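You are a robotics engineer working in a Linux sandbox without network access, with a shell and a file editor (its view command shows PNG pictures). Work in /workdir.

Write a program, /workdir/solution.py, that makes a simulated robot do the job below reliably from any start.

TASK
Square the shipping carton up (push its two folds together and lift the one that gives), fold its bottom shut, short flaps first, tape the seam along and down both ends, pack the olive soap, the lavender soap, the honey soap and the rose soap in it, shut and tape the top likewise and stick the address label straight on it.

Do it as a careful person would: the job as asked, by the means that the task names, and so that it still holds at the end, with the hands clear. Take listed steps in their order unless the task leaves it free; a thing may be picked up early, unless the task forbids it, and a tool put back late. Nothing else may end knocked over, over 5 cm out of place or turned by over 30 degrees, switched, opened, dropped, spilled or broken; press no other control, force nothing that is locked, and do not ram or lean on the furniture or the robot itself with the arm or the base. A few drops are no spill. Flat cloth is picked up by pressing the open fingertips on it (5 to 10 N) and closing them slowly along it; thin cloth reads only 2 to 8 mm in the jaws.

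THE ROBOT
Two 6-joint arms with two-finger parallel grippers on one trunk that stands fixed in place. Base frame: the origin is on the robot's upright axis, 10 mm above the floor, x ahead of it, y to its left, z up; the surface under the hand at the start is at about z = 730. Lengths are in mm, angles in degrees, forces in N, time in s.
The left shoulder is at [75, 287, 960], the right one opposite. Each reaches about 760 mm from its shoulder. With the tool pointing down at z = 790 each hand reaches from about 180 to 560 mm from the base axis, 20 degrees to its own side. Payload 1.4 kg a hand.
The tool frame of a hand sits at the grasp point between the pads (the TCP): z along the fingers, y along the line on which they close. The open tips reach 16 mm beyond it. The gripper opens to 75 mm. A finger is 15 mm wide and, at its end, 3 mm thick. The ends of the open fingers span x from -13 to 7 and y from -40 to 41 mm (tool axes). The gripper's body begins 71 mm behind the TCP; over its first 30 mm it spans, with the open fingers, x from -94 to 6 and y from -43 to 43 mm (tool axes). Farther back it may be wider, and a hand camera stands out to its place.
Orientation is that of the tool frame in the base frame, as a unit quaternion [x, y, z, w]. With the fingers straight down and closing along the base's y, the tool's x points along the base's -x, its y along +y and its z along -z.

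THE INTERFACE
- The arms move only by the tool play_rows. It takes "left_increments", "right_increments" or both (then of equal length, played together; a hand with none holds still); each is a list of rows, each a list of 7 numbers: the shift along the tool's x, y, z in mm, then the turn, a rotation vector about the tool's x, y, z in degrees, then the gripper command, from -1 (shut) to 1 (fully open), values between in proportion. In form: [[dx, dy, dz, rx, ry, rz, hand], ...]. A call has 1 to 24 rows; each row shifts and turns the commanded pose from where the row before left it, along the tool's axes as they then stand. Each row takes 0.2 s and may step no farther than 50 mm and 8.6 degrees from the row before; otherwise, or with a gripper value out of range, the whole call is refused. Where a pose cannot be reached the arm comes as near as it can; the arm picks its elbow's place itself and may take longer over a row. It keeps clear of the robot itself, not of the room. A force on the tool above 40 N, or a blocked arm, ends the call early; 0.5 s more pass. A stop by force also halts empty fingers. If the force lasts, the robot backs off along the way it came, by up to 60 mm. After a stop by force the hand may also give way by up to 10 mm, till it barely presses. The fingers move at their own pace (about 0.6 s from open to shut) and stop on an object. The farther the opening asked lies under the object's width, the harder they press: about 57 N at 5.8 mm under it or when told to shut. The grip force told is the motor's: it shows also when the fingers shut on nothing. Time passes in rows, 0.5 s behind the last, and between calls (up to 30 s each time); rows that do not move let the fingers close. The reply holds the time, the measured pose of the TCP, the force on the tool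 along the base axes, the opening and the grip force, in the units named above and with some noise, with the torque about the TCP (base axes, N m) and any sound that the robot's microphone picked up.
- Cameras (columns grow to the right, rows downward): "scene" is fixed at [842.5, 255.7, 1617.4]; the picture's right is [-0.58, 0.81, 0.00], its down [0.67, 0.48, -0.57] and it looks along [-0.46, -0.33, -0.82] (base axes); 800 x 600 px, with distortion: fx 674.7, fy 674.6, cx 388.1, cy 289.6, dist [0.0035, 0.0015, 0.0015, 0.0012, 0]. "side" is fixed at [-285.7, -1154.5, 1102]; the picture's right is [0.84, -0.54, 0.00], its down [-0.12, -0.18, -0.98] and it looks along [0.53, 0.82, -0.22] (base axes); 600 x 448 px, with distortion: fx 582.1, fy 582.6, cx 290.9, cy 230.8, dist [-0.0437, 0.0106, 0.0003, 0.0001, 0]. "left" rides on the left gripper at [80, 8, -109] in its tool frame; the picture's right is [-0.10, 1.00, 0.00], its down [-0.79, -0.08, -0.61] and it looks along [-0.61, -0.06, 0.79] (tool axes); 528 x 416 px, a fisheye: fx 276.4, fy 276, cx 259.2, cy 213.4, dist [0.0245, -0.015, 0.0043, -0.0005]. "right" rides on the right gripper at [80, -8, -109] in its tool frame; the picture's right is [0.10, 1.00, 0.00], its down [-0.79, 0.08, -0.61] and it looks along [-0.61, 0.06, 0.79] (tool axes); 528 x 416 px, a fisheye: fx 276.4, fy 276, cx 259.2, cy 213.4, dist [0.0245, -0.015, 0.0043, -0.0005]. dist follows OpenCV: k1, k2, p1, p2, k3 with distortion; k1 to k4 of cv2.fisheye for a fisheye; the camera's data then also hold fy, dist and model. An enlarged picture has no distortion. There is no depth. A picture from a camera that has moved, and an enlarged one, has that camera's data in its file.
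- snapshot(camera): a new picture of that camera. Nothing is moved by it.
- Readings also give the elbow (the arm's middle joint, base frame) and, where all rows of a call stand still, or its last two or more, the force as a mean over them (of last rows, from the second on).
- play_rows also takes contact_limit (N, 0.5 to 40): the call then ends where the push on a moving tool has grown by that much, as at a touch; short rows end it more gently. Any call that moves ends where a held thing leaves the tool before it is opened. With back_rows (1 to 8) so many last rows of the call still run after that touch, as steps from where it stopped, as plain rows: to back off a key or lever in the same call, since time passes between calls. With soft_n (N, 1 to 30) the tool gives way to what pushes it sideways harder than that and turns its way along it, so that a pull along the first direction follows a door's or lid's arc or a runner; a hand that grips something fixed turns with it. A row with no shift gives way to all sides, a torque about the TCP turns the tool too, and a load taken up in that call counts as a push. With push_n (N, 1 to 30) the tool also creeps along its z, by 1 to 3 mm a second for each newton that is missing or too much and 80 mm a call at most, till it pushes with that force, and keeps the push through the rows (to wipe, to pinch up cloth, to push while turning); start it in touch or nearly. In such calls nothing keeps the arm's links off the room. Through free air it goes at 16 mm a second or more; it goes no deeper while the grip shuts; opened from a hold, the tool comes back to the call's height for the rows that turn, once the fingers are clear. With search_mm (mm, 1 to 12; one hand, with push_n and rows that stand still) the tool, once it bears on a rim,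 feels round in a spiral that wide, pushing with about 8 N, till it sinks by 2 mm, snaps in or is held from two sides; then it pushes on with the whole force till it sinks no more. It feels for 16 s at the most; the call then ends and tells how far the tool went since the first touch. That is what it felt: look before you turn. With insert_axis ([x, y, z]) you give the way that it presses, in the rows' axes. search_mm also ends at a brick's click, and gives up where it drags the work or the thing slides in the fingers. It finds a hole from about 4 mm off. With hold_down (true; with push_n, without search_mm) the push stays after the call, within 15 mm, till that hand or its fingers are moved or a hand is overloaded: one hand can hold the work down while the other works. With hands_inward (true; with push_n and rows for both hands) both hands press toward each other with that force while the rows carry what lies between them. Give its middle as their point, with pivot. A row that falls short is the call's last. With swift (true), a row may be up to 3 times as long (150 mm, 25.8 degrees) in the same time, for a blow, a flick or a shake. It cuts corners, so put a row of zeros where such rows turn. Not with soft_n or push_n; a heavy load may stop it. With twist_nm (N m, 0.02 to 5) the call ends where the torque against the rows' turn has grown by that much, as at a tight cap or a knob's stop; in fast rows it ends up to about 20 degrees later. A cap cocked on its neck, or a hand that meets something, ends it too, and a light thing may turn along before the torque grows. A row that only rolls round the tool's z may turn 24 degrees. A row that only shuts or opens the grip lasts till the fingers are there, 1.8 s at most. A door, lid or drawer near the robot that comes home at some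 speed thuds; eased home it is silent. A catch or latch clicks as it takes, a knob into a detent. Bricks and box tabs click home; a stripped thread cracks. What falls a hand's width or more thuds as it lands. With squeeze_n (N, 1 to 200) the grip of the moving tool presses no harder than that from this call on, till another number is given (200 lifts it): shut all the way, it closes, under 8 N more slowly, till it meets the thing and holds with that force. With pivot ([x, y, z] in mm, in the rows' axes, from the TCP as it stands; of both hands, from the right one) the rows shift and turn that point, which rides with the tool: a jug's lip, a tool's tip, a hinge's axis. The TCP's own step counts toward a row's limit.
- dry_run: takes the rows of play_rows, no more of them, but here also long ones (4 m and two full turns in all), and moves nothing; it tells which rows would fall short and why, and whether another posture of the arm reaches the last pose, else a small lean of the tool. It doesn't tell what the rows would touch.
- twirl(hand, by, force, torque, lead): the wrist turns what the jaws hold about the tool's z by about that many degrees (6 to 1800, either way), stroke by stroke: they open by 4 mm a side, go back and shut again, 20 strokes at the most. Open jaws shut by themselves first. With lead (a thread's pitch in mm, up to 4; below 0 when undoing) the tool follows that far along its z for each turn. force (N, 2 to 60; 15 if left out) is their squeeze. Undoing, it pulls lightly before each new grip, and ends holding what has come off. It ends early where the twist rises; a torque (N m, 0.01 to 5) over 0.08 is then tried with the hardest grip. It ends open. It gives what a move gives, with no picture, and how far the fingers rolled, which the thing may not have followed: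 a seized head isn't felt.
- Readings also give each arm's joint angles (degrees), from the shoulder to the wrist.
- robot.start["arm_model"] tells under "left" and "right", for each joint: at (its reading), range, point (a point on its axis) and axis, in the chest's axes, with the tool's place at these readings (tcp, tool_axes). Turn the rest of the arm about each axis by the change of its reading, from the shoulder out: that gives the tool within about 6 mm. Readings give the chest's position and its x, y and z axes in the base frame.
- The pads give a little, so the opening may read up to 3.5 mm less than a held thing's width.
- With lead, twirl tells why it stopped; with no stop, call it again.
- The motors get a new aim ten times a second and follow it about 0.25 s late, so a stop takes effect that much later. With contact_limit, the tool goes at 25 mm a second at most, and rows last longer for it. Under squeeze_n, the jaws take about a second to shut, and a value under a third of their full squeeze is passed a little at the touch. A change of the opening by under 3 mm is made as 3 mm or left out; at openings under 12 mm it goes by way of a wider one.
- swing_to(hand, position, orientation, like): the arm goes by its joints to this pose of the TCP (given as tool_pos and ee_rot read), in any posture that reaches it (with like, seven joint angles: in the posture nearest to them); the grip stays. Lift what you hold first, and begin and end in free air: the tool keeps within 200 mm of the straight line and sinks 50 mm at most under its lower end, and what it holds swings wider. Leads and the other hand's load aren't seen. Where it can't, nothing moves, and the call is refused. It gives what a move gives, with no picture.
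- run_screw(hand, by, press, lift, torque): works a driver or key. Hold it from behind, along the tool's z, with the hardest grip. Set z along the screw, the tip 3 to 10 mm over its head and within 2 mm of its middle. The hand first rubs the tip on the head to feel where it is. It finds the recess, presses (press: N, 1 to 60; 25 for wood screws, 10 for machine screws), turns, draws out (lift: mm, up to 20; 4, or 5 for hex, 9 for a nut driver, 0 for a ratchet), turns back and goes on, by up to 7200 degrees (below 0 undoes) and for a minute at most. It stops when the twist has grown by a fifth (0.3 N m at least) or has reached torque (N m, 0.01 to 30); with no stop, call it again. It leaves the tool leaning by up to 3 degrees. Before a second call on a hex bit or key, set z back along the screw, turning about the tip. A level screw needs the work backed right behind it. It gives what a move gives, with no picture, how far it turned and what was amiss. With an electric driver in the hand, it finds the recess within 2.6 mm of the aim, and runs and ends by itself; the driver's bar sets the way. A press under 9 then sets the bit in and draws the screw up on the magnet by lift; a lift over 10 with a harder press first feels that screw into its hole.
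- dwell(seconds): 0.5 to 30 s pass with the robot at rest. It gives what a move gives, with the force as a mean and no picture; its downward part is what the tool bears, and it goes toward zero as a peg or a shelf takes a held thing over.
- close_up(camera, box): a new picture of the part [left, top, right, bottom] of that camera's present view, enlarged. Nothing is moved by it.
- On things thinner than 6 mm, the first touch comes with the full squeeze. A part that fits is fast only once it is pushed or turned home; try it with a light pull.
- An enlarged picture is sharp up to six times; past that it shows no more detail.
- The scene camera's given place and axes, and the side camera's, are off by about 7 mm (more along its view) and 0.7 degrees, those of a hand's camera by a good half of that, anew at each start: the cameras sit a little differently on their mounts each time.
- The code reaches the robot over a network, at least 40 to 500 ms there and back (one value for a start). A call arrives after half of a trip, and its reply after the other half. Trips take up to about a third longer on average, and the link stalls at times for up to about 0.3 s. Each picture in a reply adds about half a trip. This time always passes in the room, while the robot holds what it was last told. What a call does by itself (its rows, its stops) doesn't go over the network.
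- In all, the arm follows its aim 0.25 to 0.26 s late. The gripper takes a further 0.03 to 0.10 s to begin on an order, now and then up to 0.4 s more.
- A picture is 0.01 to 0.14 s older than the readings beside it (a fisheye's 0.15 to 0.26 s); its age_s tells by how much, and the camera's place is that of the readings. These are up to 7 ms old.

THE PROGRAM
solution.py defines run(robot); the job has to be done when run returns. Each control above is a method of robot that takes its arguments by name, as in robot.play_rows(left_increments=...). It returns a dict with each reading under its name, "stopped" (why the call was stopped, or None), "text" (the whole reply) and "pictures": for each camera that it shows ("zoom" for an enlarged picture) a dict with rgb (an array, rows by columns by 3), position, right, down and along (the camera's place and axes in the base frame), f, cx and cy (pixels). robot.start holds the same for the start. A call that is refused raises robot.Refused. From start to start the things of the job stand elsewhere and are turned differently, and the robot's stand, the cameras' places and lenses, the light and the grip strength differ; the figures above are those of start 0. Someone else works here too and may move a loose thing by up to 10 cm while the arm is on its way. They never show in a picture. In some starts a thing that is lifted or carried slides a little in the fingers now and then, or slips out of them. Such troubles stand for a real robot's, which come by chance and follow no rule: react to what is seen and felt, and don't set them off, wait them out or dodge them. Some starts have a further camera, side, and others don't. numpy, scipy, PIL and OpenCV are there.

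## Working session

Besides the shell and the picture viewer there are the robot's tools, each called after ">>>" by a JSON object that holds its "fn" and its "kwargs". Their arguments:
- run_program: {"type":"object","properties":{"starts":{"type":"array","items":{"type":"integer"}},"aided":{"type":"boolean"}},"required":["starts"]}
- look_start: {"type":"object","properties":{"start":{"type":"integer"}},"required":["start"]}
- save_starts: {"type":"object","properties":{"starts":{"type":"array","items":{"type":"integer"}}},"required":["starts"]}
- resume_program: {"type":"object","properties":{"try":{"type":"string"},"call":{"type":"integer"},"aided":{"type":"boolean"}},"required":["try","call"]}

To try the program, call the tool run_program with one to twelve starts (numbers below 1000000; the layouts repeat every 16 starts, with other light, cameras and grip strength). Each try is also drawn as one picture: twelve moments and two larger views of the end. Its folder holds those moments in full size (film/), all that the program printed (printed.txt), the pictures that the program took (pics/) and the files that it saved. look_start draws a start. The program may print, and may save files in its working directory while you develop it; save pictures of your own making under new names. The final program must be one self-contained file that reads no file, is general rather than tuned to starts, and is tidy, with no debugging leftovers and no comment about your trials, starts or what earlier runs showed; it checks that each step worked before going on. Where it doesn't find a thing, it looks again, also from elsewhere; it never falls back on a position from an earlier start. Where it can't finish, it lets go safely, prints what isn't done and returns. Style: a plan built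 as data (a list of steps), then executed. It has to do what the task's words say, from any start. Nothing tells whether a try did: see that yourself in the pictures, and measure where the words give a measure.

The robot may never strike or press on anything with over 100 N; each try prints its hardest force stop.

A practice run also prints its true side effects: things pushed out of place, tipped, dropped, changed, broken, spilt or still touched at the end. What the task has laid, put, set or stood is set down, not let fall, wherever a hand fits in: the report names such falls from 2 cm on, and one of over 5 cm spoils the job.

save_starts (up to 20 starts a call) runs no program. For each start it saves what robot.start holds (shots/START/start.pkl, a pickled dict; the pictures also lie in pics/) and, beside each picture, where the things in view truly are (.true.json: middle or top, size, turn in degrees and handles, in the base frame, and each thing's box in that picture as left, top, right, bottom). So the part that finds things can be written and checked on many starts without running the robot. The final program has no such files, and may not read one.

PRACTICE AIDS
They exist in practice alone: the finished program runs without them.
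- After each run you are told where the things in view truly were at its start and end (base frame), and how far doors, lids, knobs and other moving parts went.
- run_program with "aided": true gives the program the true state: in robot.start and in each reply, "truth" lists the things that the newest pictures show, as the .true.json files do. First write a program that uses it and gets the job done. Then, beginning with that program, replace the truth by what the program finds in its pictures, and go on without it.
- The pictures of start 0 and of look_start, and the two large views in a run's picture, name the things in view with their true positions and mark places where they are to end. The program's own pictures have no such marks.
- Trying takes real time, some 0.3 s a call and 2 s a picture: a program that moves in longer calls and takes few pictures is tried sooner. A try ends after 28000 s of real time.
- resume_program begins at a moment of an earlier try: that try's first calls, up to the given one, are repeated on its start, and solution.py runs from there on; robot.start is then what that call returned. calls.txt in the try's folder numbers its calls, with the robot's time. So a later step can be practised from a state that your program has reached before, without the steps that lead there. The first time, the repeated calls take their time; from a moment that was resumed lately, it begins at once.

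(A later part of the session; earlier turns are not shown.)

```bash
cd /workdir && cat src/f_flaps.py src/k_site.py
```

```text
# ---------------------------------------------------------------- folding the flaps

RAMP = ((0, 0, 7.5), (12, 0, 7), (26, 2, 5.5), (40, 6, 4.5), (55, 11, 4), (68, 15, 4))  # flap angle, hand's turn, force


def ramp_ways(k, places):
    """Ways to fold a flap by its top edge under a sloping side of the shut fingers, and the forces that it takes.

    The push is so steep that the light carton stays put. The ways are given from the middle of the carton's rim."""
    flap, end = CREASES[k], 90 if k % 2 else 118
    fingers = FINGERS[:28, :3] @ np.swapaxes(ATTITUDES, 1, 2)
    tips = fingers[np.arange(len(fingers)), (fingers[:, :8] @ vec(sn(25), 0, -cs(25))).argmax(1)]
    behind = fingers[:, 8:] - tips[:, None]
    slopes = np.degrees(np.arctan2(behind[..., 2], behind[..., 0]))
    paths = []
    for i in np.flatnonzero(np.abs(slopes.min(1) - 27) < 4):
        ramp = behind[i, slopes[i].argmin()]
        ramp = 17 * ramp / math.hypot(ramp[0], ramp[2])
        path = [pose(rotv(Y * a) @ (-4, 0, 75), rotv(Y * flatter)) @ pose(-tips[i] - ramp, ATTITUDES[i])
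                for a, flatter, _ in RAMP]
        path += [pose(rotv(Y * a) @ (-4, -ramp[1], 57), rotv(Y * flatter)) @ pose(-tips[i], ATTITUDES[i])
                 for a, flatter in np.linspace((80, 15), (end, 0), 3)]
        paths += [flap @ shift(0, place, 0) @ np.array(path) for place in places]
    stages = [(force, 14) for *_, force in RAMP] + [(5, 90 - a) for a in np.linspace(80, end, 3)]
    return np.array(paths), np.array([flap[:3, :3] @ rotv(Y * -slant) @ -Z * force * (1.4 if k % 2 else 1) for force, slant in stages])


def wedge_ways():
    """Ways to hold both short flaps down, one with the fingertips and one with the heel of the fingers."""
    poses = []
    for roll, skew in product(range(-12, 25, 6), range(-24, 17, 8)):
        R = rotv(Z * skew) @ rotv(X * roll) @ rotv(Y * 33) @ down()
        tip, heel = R @ (-6, 0, 16), R @ (-94, 0, -52)
        poses += [pose(vec(0, y, -2) - (*(tip + heel)[:2] / 2, heel[2]), R) for y in range(15, 41, 5)]
    return np.stack([shift(0, 0, 90) @ poses, poses], 1)


RAMP_WAYS = [ramp_ways(k, places) for k, places in enumerate(((0,), (20, 40), (-15, 0), (70, 85)))]
RAMP_SIDES = ("right", "right", "right", "left")
WEDGE_WAYS = wedge_ways()


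def ramp_way(rig, box, rim, k, without=(), other=None):
    flaps = carton_solids(box, rim, (0, 0, 0, 0))[1:]
    body, end = block(box, (-114, -79, 0), (114, 79, rim - 25)), block(box, (60, -79, 0), (114, 79, rim - 4))
    near = (flaps[1:], [body], [*flaps[1::2], end], [flaps[1], body])[k]
    paths = box @ shift(0, 0, rim) @ RAMP_WAYS[k][0]
    judged = [0, 2, 4] if k == 3 else [0, 2, 4, 6, 8]
    room = Room(rig.table, rig.solids("carton", *without) + near, other, RAMP_WAYS[k][1][judged] @ box[:3, :3].T)
    return room.choose(RAMP_SIDES[k], paths, "a flap", judged=judged, dislike=8 * paths[:, 0, 2, 2])


def wedge_way(rig, box, rim, without=()):
    beside = carton_solids(box, rim, (90, -8, 90, 45))[2::2]
    return Room(rig.table, rig.solids("carton", *without) + beside).choose(
        "right", box @ shift(0, 0, rim) @ WEDGE_WAYS, "the short flaps", dislike=8 * WEDGE_WAYS[:, 0, 2, 2])


class Ramp:
    """One hand's way over one flap, from where that flap stands."""

    def __init__(self, job, k):
        self.rig, self.side = job.rig, RAMP_SIDES[k]
        self.path = ramp_way(job.rig, job.box, job.rim, k, other=job.rig.room(self.side).other)
        self.forces = RAMP_WAYS[k][1] @ job.box[:3, :3].T
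        self.done = int(np.argmin([abs(angle + 4 - job.flaps[k]) for angle, *_ in RAMP]))
        outward = 75 * sn(min(0, job.flaps[k] + 4)) * flap_frame(job.box, k, job.rim)[:3, 0]
        self.path[0, :3, 3] += outward
        job.rig[self.side].opening = 0
        job.rig.travel(self.side, shift(0, 0, 40) @ self.path[self.done])
        job.rig.move({self.side: shift(0, 0, 8) @ self.path[self.done]}, speed=60)

    def go(self, until=9):
        part = slice(self.done, until)
        self.rig.move({self.side: self.path[part]}, speed=40, push={self.side: (self.forces[part], TIP)})
        self.done = until

    def lean_aside(self, solids):
        """Keep the flap down, but turn the hand about its fingertips, away from some solids."""
        last, rig = self.path[-1], self.rig
        turns = np.array(list(product(range(-30, 31, 10), repeat=3)))
        poses = np.array([touching(apply(last, TIP), rotv(by) @ last[:3, :3]) for by in turns])
        points = carried(poses, np.vstack([FINGERS[8:], PALM])[:, :3])
        rise = (points[..., 2] - apply(last, TIP)[2]) / np.linalg.norm(points - apply(last, TIP), axis=-1)
        dislike = np.linalg.norm(turns, axis=1) / 5 + wanting(rise.min(1), 0.1, 0.25) - np.minimum(distance(points[:, 8:], solids).min(1), 25)
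        aside = rig.room(self.side, "carton").choose(self.side, poses[:, None], "a flap", dislike=dislike)
        log('   aside', I(logr(aside[0][:3, :3] @ last[:3, :3].T)), round(distance(apply(aside[0], FINGERS[16:, :3]), solids).min()))
        rig.move({self.side: aside}, push={self.side: (self.forces[-1], TIP)})


def tow_way(job, start, end, rim, flaps=(0, 0, 0, 0), shear=90, without=()):
    """A hand and its way that take the open carton by a long flap from one place to another."""
    ways = list(product((1, 3), (1, -1), (0, -35, 35), range(-45, 46, 15)))
    grasps = np.array([flap_frame(HERE, k, rim, shear) @ turn(Y, flaps[k]) @ touching(vec(-2, place, 48), rotv(X * tilt) @ axes(-Z, way * X))
                       for k, way, place, tilt in ways])
    stops = np.array([shift(0, 0, 55) @ start] + [blend(start, end, s) for s in np.linspace(0, 1, 4)] + [shift(0, 0, 55) @ end])
    solids = carton_solids(HERE, rim, flaps, shear)
    cramped = distance(carried(grasps, FINGERS[:, :3]), solids[1::2]).min(1) < 12
    cramped |= (distance(carried(grasps, PALM[:, :3]), solids) - PALM[:, 3]).min(1) < 10
    side, k = job.either_hand(stops @ grasps[~cramped, None], "a flap", 46, np.abs(ways)[~cramped, 2:].sum(1) / 15, without)
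    return side, stops @ grasps[~cramped][k]


def tow_box(job, site):
    """Take the open carton to a site: through the air while it is empty, since the table's drag would skew it."""
    rig, site = job.rig, job.sites[site]
    for allowed in (1, 1.3, 2):
        gap, angle = apart(job.box, site)
        if gap < 12 * allowed and angle < 3.5 * allowed:
            return
        side, path = tow_way(job, job.box, site, job.rim, job.flaps, job.shear)
        job.approach({side: path}, 46)
        rig.move({side: path[1]}, speed=80)
        rig.grip({side: 0})
        check(rig[side].width > 1, "the flap is not in the fingers")
        rig.move({side: shift(0, 0, 3 if job.packed else 24) @ path[1:-1]}, speed=80, spin=30)
        DEV(job, 'towed', [side])
        if job.packed:
            rig.move({side: path[-2] @ inv(rig[side].pose) @ path[-2]}, speed=50)  # makes up for the arm's lag
        rig.move({side: path[-2]}, speed=50)
        rig.grip({side: 36})
        rig.move({side: path[-1]})
        job.box = site
        job.see_carton([side])
    check(apart(job.box, site)[0] < 25, "the carton does not follow the hand")


def fold_short(job, k):
    rig, enough = job.rig, 58 if job.rim == RIM_BOTTOM_UP else 45  # the soaps stop the top flaps early
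    if job.flaps[k] > enough:
        return
    job.free("left")
    ramp = Ramp(job, k)
    if job.packed:
        ramp.path[-1] = blend(*ramp.path[-2:], 0.5)
    ramp.go()
    rig.rest(2.0)
    DEV(job, 'short', 'right')
    rig.move({"right": shift(0, 0, 70) @ rig["right"].goal})
    job.flaps[k] = enough + 15
    job.see_carton(["right"], [k], lambda: job.flaps[k] <= enough)
    check(job.flaps[k] > enough, "a short flap has not taken its fold")


def fold_long(job):
    rig = job.rig
    if min(job.flaps[1::2]) > 40:
        return
    if job.flaps[3] < 35:
        wedge = wedge_way(rig, job.box, job.rim)
        job.approach({"right": wedge}, 0)
        rig.move({"right": wedge[1]}, speed=60, push={"right": (-6 * Z, (-50, 0, -18))})
        DEV(job, "wedge")
        near = Ramp(job, 3)
        near.go(5)
        DEV(job, "near55")
        rig.move({"right": wedge[0]}, speed=80)
        rig.move({"right": shift(0, -120, 0) @ wedge[0]})
    else:
        job.free("right")
        near = Ramp(job, 3)
    near.go()
    near.lean_aside([flap_solids(job.box, job.rim, (0, angle, 0, 0))[1] for angle in range(0, 90, 10)])
    job.flaps = [90, job.flaps[1], 90, 90]
    job.see_carton(["right"])
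    Ramp(job, 1).go()
    DEV(job, "both")
    rig.rest(1.5)
    rig.move({side: shift(0, 0, 80) @ rig[side].goal for side in SIDES}, speed=80)
    job.note_box(flaps=(88, 53, 88, 53))
    job.free("right")
    job.see_carton(["left"], [1, 3], lambda: min(job.flaps[1::2]) <= 40)
    check(min(job.flaps[1::2]) > 40, "a long flap has not taken its fold")


# ---------------------------------------------------------------- where to work

WOBBLES = ((0, 0, 0), (7, 7, 3), (-7, -7, 3), (7, -7, -3), (-7, 7, -3))


def sites(rig, xs, ys, yaws):
    return np.array([pose((x, y, rig.table), rotv(Z * yaw)) for x, y, yaw in product(xs, ys, yaws)])


def yaws_of(poses):
    return np.degrees(np.arctan2(poses[:, 1, 0], poses[:, 0, 0]))


def space(rig, poses, body):
    """How far a body stays from the things that are not to be moved."""
    return distance(carried(poses, body), rig.solids("carton", *SOAPS)).min(-1)


def wanting(value, least, plenty):
    """A penalty that is nothing where there is plenty, and huge under the least."""
    return 6 * step(value, plenty, least) + 100 * (value < least) + np.maximum(0, least - value)


def first_workable(poses, dislike, rehearse, what):
    """The least disliked pose at and round which a rehearsal goes through; those near one that fails are tried later."""
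    best = (0, None)
    for _ in range(30):
        k, passed = dislike.argmin(), 0
        with suppress(Trouble):
            for wobble in WOBBLES:
                rehearse(slid(poses[k], wobble))
                passed += 1
        best = max(best, (passed * (1 if dislike[k] < 100 else 0.1), k), key=lambda tried: tried[0])
        if passed == len(WOBBLES):
            break
        away = np.linalg.norm((poses - poses[k])[:, :2] * (100, 100, 0, 1), axis=(1, 2))
        dislike = dislike + 1000 * (away < 1) + 2 * step(away, 60, 0)
    check(best[0], f"there is no room to {what}")
    log('  site', what.split()[0], I(poses[best[1]][:2, 3]), round(heading(poses[best[1]][:3, 0])), 'd', round(dislike[best[1]] % 1000), *[best[0]] * (best[0] < 5))
    return poses[best[1]]


def work_site(job):
    rig = job.rig
    boxes = sites(rig, range(400, 521, 10), range(-300, 41, 20), range(-64, -45, 3))
    taping = np.minimum(*(stroke_marks(rig, boxes @ shift(0, 0, rim + 4), SOAPS) for rim in (RIM_BOTTOM_UP, RIM_UPRIGHT)))
    dislike = (wanting(space(rig, boxes, BOX_BODY), 18, 50) + wanting(taping, 1, 18)
               + wanting(job.scene.inland(carried(boxes, BOX_BODY)).min(1), -15, 25)
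               + np.abs(yaws_of(boxes) + 53) / 3 + np.linalg.norm(boxes[:, :2, 3] - (425, -150), axis=1) / 30)

    def rehearse(box):
        clasp_ways(rig, *shove_way(box, box), SOAPS)
        for rim in (RIM_BOTTOM_UP, RIM_UPRIGHT):
            wedge_way(rig, box, rim, SOAPS)
            brace_way(rig, box @ shift(0, 0, rim + 4), GUN_GRASP, SOAPS)
        for rim, k in product((RIM_BOTTOM_UP, RIM_UPRIGHT), range(4)):
            ramp_way(rig, box, rim, k, SOAPS)

    return first_workable(boxes, dislike, rehearse, "shut the carton")


def turning_site(job):
    rig, work = job.rig, job.sites["work"]
    boxes = sites(rig, range(350, 501, 15), range(-290, 81, 25), (-94, -86, -78, -70, -62))
    dislike = (wanting(space(rig, boxes, ROLL_ROOM), 18, 45) + wanting(job.scene.inland(carried(boxes, BOX_BODY)).min(1), -15, 15)
               + np.abs(yaws_of(boxes) + 82) / 6 + np.linalg.norm((boxes - work)[:, :2, 3], axis=1) / 30)

    def rehearse(box):
        rehearse_turn(job, box, SOAPS)
        clasp_ways(rig, *shove_way(work, box), SOAPS)

    return first_workable(boxes, dislike, rehearse, "turn the carton over")


def packing_site(job):
    rig, work, rolled = job.rig, job.sites["work"], job.sites["turn"] @ ROLLED
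    boxes = sites(rig, range(320, 481, 15), range(-140, 101, 20), range(-146, -113, 8))
    reach = inverse("left", boxes[:, None, None] @ PACK_POSES[:2, np.abs(PACKINGS[:, 1]) == 12])[1].max(2).min(1)
    across = np.array([wrap(heading(box[:3, 3] - ARM_BASE["left"]) - heading(box[:3, 1])) for box in boxes])
    ways = np.array([[blend(box, end, s) for end in (work, rolled) for s in (0.25, 0.5, 0.75)] for box in boxes])
    dislike = (wanting(space(rig, boxes, BOX_BODY), 15, 45) + wanting(space(rig, ways, BOX_BODY).min(1), 5, 25)
               + wanting(job.scene.inland(carried(boxes, BOX_BODY)).min(1), -60, 10) + wanting(reach, 2, 15)
               + wanting(-np.abs(across), -14, -5) + np.linalg.norm((boxes - work)[:, :2, 3], axis=1) / 40)

    def rehearse(box):
        for k in range(4):
            berth_pose(rig, box, k, 4)
        for start, end in ((rolled, box), (box, work)):
            tow_way(job, start, end, RIM_UPRIGHT, without=SOAPS)

    return first_workable(boxes, dislike, rehearse, "pack the carton")


def squaring_site(job):
    rig, flat = job.rig, job.lying
    poses = np.concatenate([[flat], sites(rig, range(320, 501, 15), range(-280, 81, 20), range(-104, -63, 8))])
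    room = Room(rig.table, rig.solids("carton", *SOAPS))
    marks = [(room.ease(side, (poses[:, None, None] @ ways[:, judged]).reshape(len(poses) * len(ways), -1, 4, 4), opening)
              .reshape(len(poses), -1) - leaning_dislike(ways)).max(1)
             for side, ways, judged, opening in (("left", HOLD_WAYS, [0, 2], 0), ("right", LIFT_WAYS, [0, 2, 10, 13, 17], 75))]
    rising = np.vstack([apply(tipped(a, 0), TUBE_BODY[::2]) for a in (20, 40, 60, 75)]
                       + [apply(shift(-110) @ turn(Y, -140), lattice((0, -121, 0), (150, 121, 0), 30))])
    dislike = (wanting(np.minimum(space(rig, poses, FLAT_BODY), space(rig, poses, rising)), 12, 40)
               + wanting(job.scene.inland(carried(poses, TUBE_BODY)).min(1), -10, 15) + 2 * wanting(np.min(marks, axis=0), 3, 20)
               + np.abs(yaws_of(poses) + 88) / 8 + np.linalg.norm((poses - flat)[:, :2, 3], axis=1) / 80)
    dislike += wanting(poses[:, 0, 3], 340, 400) + wanting(-poses[:, 1, 3] + job.scene["label"][1, 3], -80, 100)
    ways = np.array([[dragged(flat, T, s) for s in (0.35, 0.7)] for T in poses])
    dislike += 15 * step(space(rig, ways, FLAT_BODY[::2]).min(1), 15, -15)
    dislike[0] -= 4

    def rehearse(lying):
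        room.choose("left", lying @ HOLD_WAYS, "the fold")
        room.choose("right", lying @ LIFT_WAYS, "the fold", 75)
        stand_way(job, lying, TUBE_HALF, SOAPS)

    return first_workable(poses, dislike, rehearse, "square the carton")


def choose_sites(job):
    job.sites["work"] = work_site(job)
    job.sites["turn"] = turning_site(job)
    job.sites["pack"] = packing_site(job)
    job.sites["square"] = squaring_site(job)


def make_room(job):
    """Move the soaps that lie where the carton or the hands have to go, or out of the left hand's reach."""
    scene, work, turning, square = job.scene, job.sites["work"], job.sites["turn"], job.sites["square"]
    zones = [block(blend(work, turning, s), (-134, -99, 0), (134, 99, 50)) for s in (0, 0.5)]
    zones += [block(turning, (-140, -120, 0), (140, 130, 50)), block(job.sites["pack"], (-160, -110, 0), (160, 110, 50))]
    if job.box is None:
        zones += [block(square, (-170, -55, 0), (320, 55, 50)), block(square, (-132, -135, 0), (132, 150, 50))]
        zones += [block(dragged(job.lying, square, s), (-111 - 18 * s, -121 - 18 * s, 0), (261 + 18 * s, 121 + 18 * s, 50))
                  for s in (0.33, 0.67, 1)]
    for _ in range(9):
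        handy = {name: [within_reach(job, side, name) for side in SIDES] for name in SOAPS}
        amiss = [name for name in SOAPS if not handy[name][0] or distance(apply(scene[name], SOAP_OUTLINE), zones).min() < 0]
        if not amiss:
            return
        name = max(amiss, key=lambda name: (any(handy[name]), not handy[name][0]))
        job.see(name)
        if not within_reach(job, "left", name):
            fetch_soap(job, name, soap_grasp(-30))
            continue
        spots = free_spots(job, name, zones)
        shift_soap(job, name, spots, np.minimum(distance(spots[:, :3, 3], zones), 110) / 15 - np.linspace(0, 3, len(spots))
                   + np.clip(left_marks(job, name, spots, PACK_GRASP), 0, 15))
    raise Trouble("a soap is still in the way")


def look_round(job):
    """Calibrate the arms on the table's things, and find them all."""
    rig, scene = job.rig, job.scene
    views, disagreement = survey(rig)
    check(disagreement < 0.6, "the pictures of the table do not agree")
    record(job, 'survey', views)
    find_all(job, views)


def find_all(job, views):
    rig, scene = job.rig, job.scene
    for view in views:
        note_robot(view, rig[view.side].mount @ rig[view.side].mount_error)
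    scene.find_table(views)
    missing = [name for name in KINDS if name not in scene.places and not scene.find(name, views)]
    if missing:
        views += [job.watch(SIDES, [(450, y, rig.table)], 66, 420) for y in (250, 0, -250, -500)]
    for name in missing:
        check(scene.find(name, views), f"the {name} is not to be seen")
    alike = ("honey", "olive")
    for name, place in zip(alike, sorted((scene[name] for name in alike), key=lambda place: soap_hue(views, place))):
        scene.note(name, place)
    job.note_tube(scene["carton"], 2)
```

```bash
cd /workdir && cat src/de_carton.py dev/fake.py dev/fakes.sh
```

```text
# ---------------------------------------------------------------- the opened carton
# Lying, it keeps the flat carton's frame. Standing, its frame lies on the table under its middle, x along the seam. Flaps 0 to 3 stand at +x, +y, -x and -y.

RIM_BOTTOM_UP, RIM_UPRIGHT = 167.0, 95.0  # heights of the long flaps' upper creases
RIM_SIDE = 158.0  # its height when it lies on a side with the bottom shut
CREASES = [turn(Z, 180 + 90 * k) @ (shift(-75, 0, 0) if k % 2 else shift(-110, 0, -4)) for k in range(4)]
FLAP_HALVES = (72, 107) * 2


def tube_solids(lying, shear):
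    """The carton lying on a long wall, with its short walls at an angle to the table."""
    top = lying @ shift(150 * cs(shear), 0, 4 + 150 * sn(shear))
    return [block(place, (-111, -121, 0), (111, 121, 4)) for place in (lying, top)] + [
        block(lying @ shift(110 * s, 0, 4) @ turn(Y, -shear), (0, -117, 0), (150, 117, -4 * s)) for s in (-1, 1)]


def fit_tube(views, layers, lying, shear):
    def shape(values):
        return [[corners(solid) for solid in tube_solids(slid(lying, values), max(2, values[3]))]]

    values, shown, amiss = fit(views, [layers], shape, (0, 0, 0, shear), (16, 16, 8, 12), 110)
    return slid(lying, values), max(2, values[3]), shown, amiss


def flap_frame(box, k, rim, shear=90):
    """The middle of a flap's crease, x inward and z up."""
    askew = shift(75 - 75 * sn(shear), 75 * cs(shear), 0) if k % 2 else turn(Z, shear - 90)
    return box @ shift(0, 0, rim) @ CREASES[k] @ askew


def flap_solids(box, rim, angles, shear=90):
    return [block(flap_frame(box, k, rim, shear) @ turn(Y, angle), (-4, -half, 0), (0, half, 75))
            for k, (angle, half) in enumerate(zip(angles, FLAP_HALVES))]


def wall_solids(box, rim, shear=90):
    return [block(flap_frame(box, k, rim, shear), (-4, -half - 7, 4 - rim), (0, half + 7, 0)) for k, half in enumerate(FLAP_HALVES)]


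def carton_solids(box, rim, angles, shear=90):
    """The room that the carton takes up: its body, then its flaps."""
    if rim == RIM_SIDE:
        return [block(box, (-114, -85, 0), (114, 85, rim))]
    return [block(box, (-114, -79, 0), (114, 79, rim))] + flap_solids(box, rim, angles, shear)


def card_solids(box, rim, angles, shear):
    """The card that it is made of; standing on its top flaps, it lets the table show through."""
    if rim != RIM_BOTTOM_UP:
        return carton_solids(box, rim, angles)
    return wall_solids(box, rim, shear) + flap_solids(box, rim, angles, shear)


def flap_angles(views, layers, box, rim, angles, shear, worked):
    """For the flaps that were worked on, the angles that go best with the outline and the edges in the pictures."""
    windows = [Window(view, layer, apply(box, (0, 0, rim)), 230) for view, layer in zip(views, layers)]
    expected, angles = angles, list(angles)
    for k in worked * 2:
        half, crease = FLAP_HALVES[k], flap_frame(box, k, rim, shear)
        solids = wall_solids(box, rim, shear) + flap_solids(box, rim, angles, shear)
        rest = [corners(solid) for solid in card_solids(box, rim, angles, shear)]
        del solids[k - 4], rest[k - 4]
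        masks = [without_edges(view, solids) for view in views]

        def score(angle):
            flap = crease @ turn(Y, angle)
            outline = apply(flap, [(-2, -half, 0), (-2, -half, 75), (-2, half, 75), (-2, half, 0)])
            edges = np.stack([outline[:-1], outline[1:]], 1)
            total = -40 * math.sqrt(abs(angle - expected[k]) + 8)
            for view, w, mask in zip(views, windows, masks):
                facing = step(abs(flap[:3, 0] @ unit(w.eye - flap[:3, 3])), 0.1, 0.4)
                total += w.weight * (w.cover([*rest, outline]) - 0.2).sum()
                total += 8 * facing * edge_support(view, mask, edges, solids)
            return total

        angles[k] = max(range(-50, 94, 2), key=score)
    return angles


def fit_box(views, layers, box, rim, angles, shear, worked):
    """The standing carton's pose, flaps and shear near the given ones, and the shares of its outline for and against them."""
    def state(values):
        return slid(box, values), rim, angles + free @ values[4:], shear + loose * values[3]

    def shape(values):
        return [[corners(solid) for solid in card_solids(*state(values))]]

    loose = rim == RIM_BOTTOM_UP and angles[3] < 35
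    for steps in (16, 4):
        angles = np.where(np.abs(angles) < 12, 0, angles)
        free = np.eye(4)[:, np.abs(angles) < 35]
        count = free.shape[1]
        values, shown, amiss = fit(views, [layers], shape, np.zeros(4 + count), steps * vec(1, 1, *[0.5] * (2 + count)), 100,
                                   vec(0, 0, 0, 5, *[60] * count))
        box, _, angles, shear = state(values)
        angles = flap_angles(views, layers, box, rim, angles, shear, worked)
    return box, angles, shear, shown, amiss
"""offline dry run of the whole PLAN on cached scenes: perfect tracking, no pictures. usage: fake.py layout [first last]"""
import os,sys,pickle,time; os.environ['OFFLINE']='1'; os.environ['OMP_NUM_THREADS']=os.environ['OPENBLAS_NUM_THREADS']='1'; os.chdir('/tmp'); sys.path.insert(0,'/workdir')
import solution as S, numpy as np
class Fake:
    class Refused(Exception): pass
    def __init__(s,d):
        s.T={h:d['hands'][h]['aim'].copy() for h in S.SIDES}; s.w={h:d['hands'][h]['width'] for h in S.SIDES}; s.t=0; s.start=s.r()
    def r(s):
        o=dict(stopped=None,text='time_s',pictures={},time_s=s.t)
        for h in S.SIDES:
            o.update({h+'_joint angles':S.joints_told(h,S.inverse(h,s.T[h])[0]),h+'_tool_pos':s.T[h][:3,3].copy(),h+'_wrist_force':[0,0,0],h+'_moment':[0,0,0],h+'_gripper_width':s.w[h]})
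        return o
    def play_rows(s,**k):
        for h in S.SIDES:
            for r in k.get(h+'_increments',[]):
                assert np.linalg.norm(r[:3])<=50 and np.linalg.norm(r[3:6])<=8.6
                s.T[h]=s.T[h]@S.pose(r[:3],S.rotv(r[3:6])); s.w[h]=round((r[6]+1)*37.5,1); n=len(k[h+'_increments'])
        s.t+=.2*n+.8; return s.r()
    def dwell(s,seconds): s.t+=seconds+.3; return s.r()
real=S.check
S.check=lambda f,m:real(f or not m.startswith(('no ','there is no','the right hand cannot')),m)
S.Job.look=lambda *a,**k:None; S.Scene.find=lambda *a:True; S.Scene.layers=lambda *a:None; S.fit_tube=lambda v,l,a,b:(a,b,1,0); S.fit_box=lambda v,l,b,r,a,s,w:(b,a,s,1,0)
S.log_carton=S.see_held_gun=S.log_roller=lambda *a:None; S.taped_share=lambda *a:1; S.Rig.feel_table=lambda *a:0
exec(open('/workdir/dev/fake_more.py').read())
out=[]; S.log=lambda *a:out.append(' '.join(map(str,a)).strip()) if str(a[0]).strip().startswith(tuple(os.environ.get('SHOW','site').split(','))) else None
d=pickle.load(open(f'/workdir/dev/scenes/{sys.argv[1]}.pkl','rb')); f=Fake(d); job=S.Job(S.Spy(f)); rig=job.rig; rig.table=d['table']; S.ZERO_ERRORS.update(d['zero'])
for h in S.SIDES: rig[h].mount=d['hands'][h]['mount']
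for n,P in d['places'].items(): job.scene.note(n,P,S.WALLS if n=='walls' else None)
job.scene.corner=d['places']['walls']; job.note_tube(job.scene['carton'],2); t0=time.time()
for k,(what,do,*args) in list(enumerate(S.PLAN))[1:int(sys.argv[2]) if sys.argv[2:] else 99]:
    try: do(job,*args)
    except S.Trouble as e:
        import traceback; job.F={f.f_code.co_name:dict(f.f_locals) for f,_ in traceback.walk_tb(e.__traceback__)}; out.append(f'FAIL #{k} {what}: {e} @'+'>'.join(x.name for x in traceback.extract_tb(e.__traceback__)[1:])); break
print(f'L{sys.argv[1]} robot {f.t:.0f}s cpu {time.time()-t0:.0f}s','|'.join(out).replace(' the carton ',' ').replace('site ','').replace('dislike ',''))
#!/bin/bash
cd /workdir; L=${1:-$(ls dev/scenes | sed 's/.pkl//' | sort -n)}; echo $L | tr ' ' '\n' | xargs -P2 -I{} sh -c "python3 dev/fake.py {} $2 2>&1 | tail -5"
```

```bash
cd /workdir; grep -h "TROUBLE" runs/0[3-6]*/log.txt | cut -c1-80 | sort | uniq -c | sort -rn | head -30; grep -n "def \|check(" src/c_cal.py
```

```text
      3 TROUBLE stopped in row 3 (right hand): the force on the tool passed its limit at
      3 TROUBLE an arm cannot follow its way
      2 TROUBLE the tape does not go down an end
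      1 TROUBLE there is no room for the honey soap
      1 TROUBLE the olive has been moved
      1 TROUBLE the left hand has no clear way to the carton's end
      1 TROUBLE the lavender is not to be seen
      1 TROUBLE the honey is not to be seen
      1 TROUBLE the fold has not given
      1 TROUBLE the carton does not stay square
      1 TROUBLE the carton does not follow the hand
      1 TROUBLE stopped in row 4 (right hand): the force on the tool passed its limit at
      1 TROUBLE stopped in row 23 (right hand): the arm was blocked (hand on something o
      1 TROUBLE stopped in row 22 (right hand): the force on the tool passed its limit a
      1 TROUBLE stopped in row 2 (right hand): the force on the tool passed its limit at
      1 TROUBLE stopped in row 10 (left hand): the held thing left the tool; the command
      1 TROUBLE no hand has a clear way to a flap
      1 TROUBLE a long flap has not taken its fold
23:def own_hand_mask(view, mount):
39:def features(view, mount):
47:def match(first, second):
58:def grid(xs, ys, z):
62:def peak(scores):
71:def table_matches(rig, views, height):
101:def stack_matches(pairs):
106:def ray_misses(places, others, matches, height):
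118:def nudge(error):
122:def about_base(side, error):
126:def normal_equations(places, matches, height, scale):
145:def calibrate(rig, views):
156:    def place(k, e):
160:    def set_views(x):
192:def survey(rig):
```

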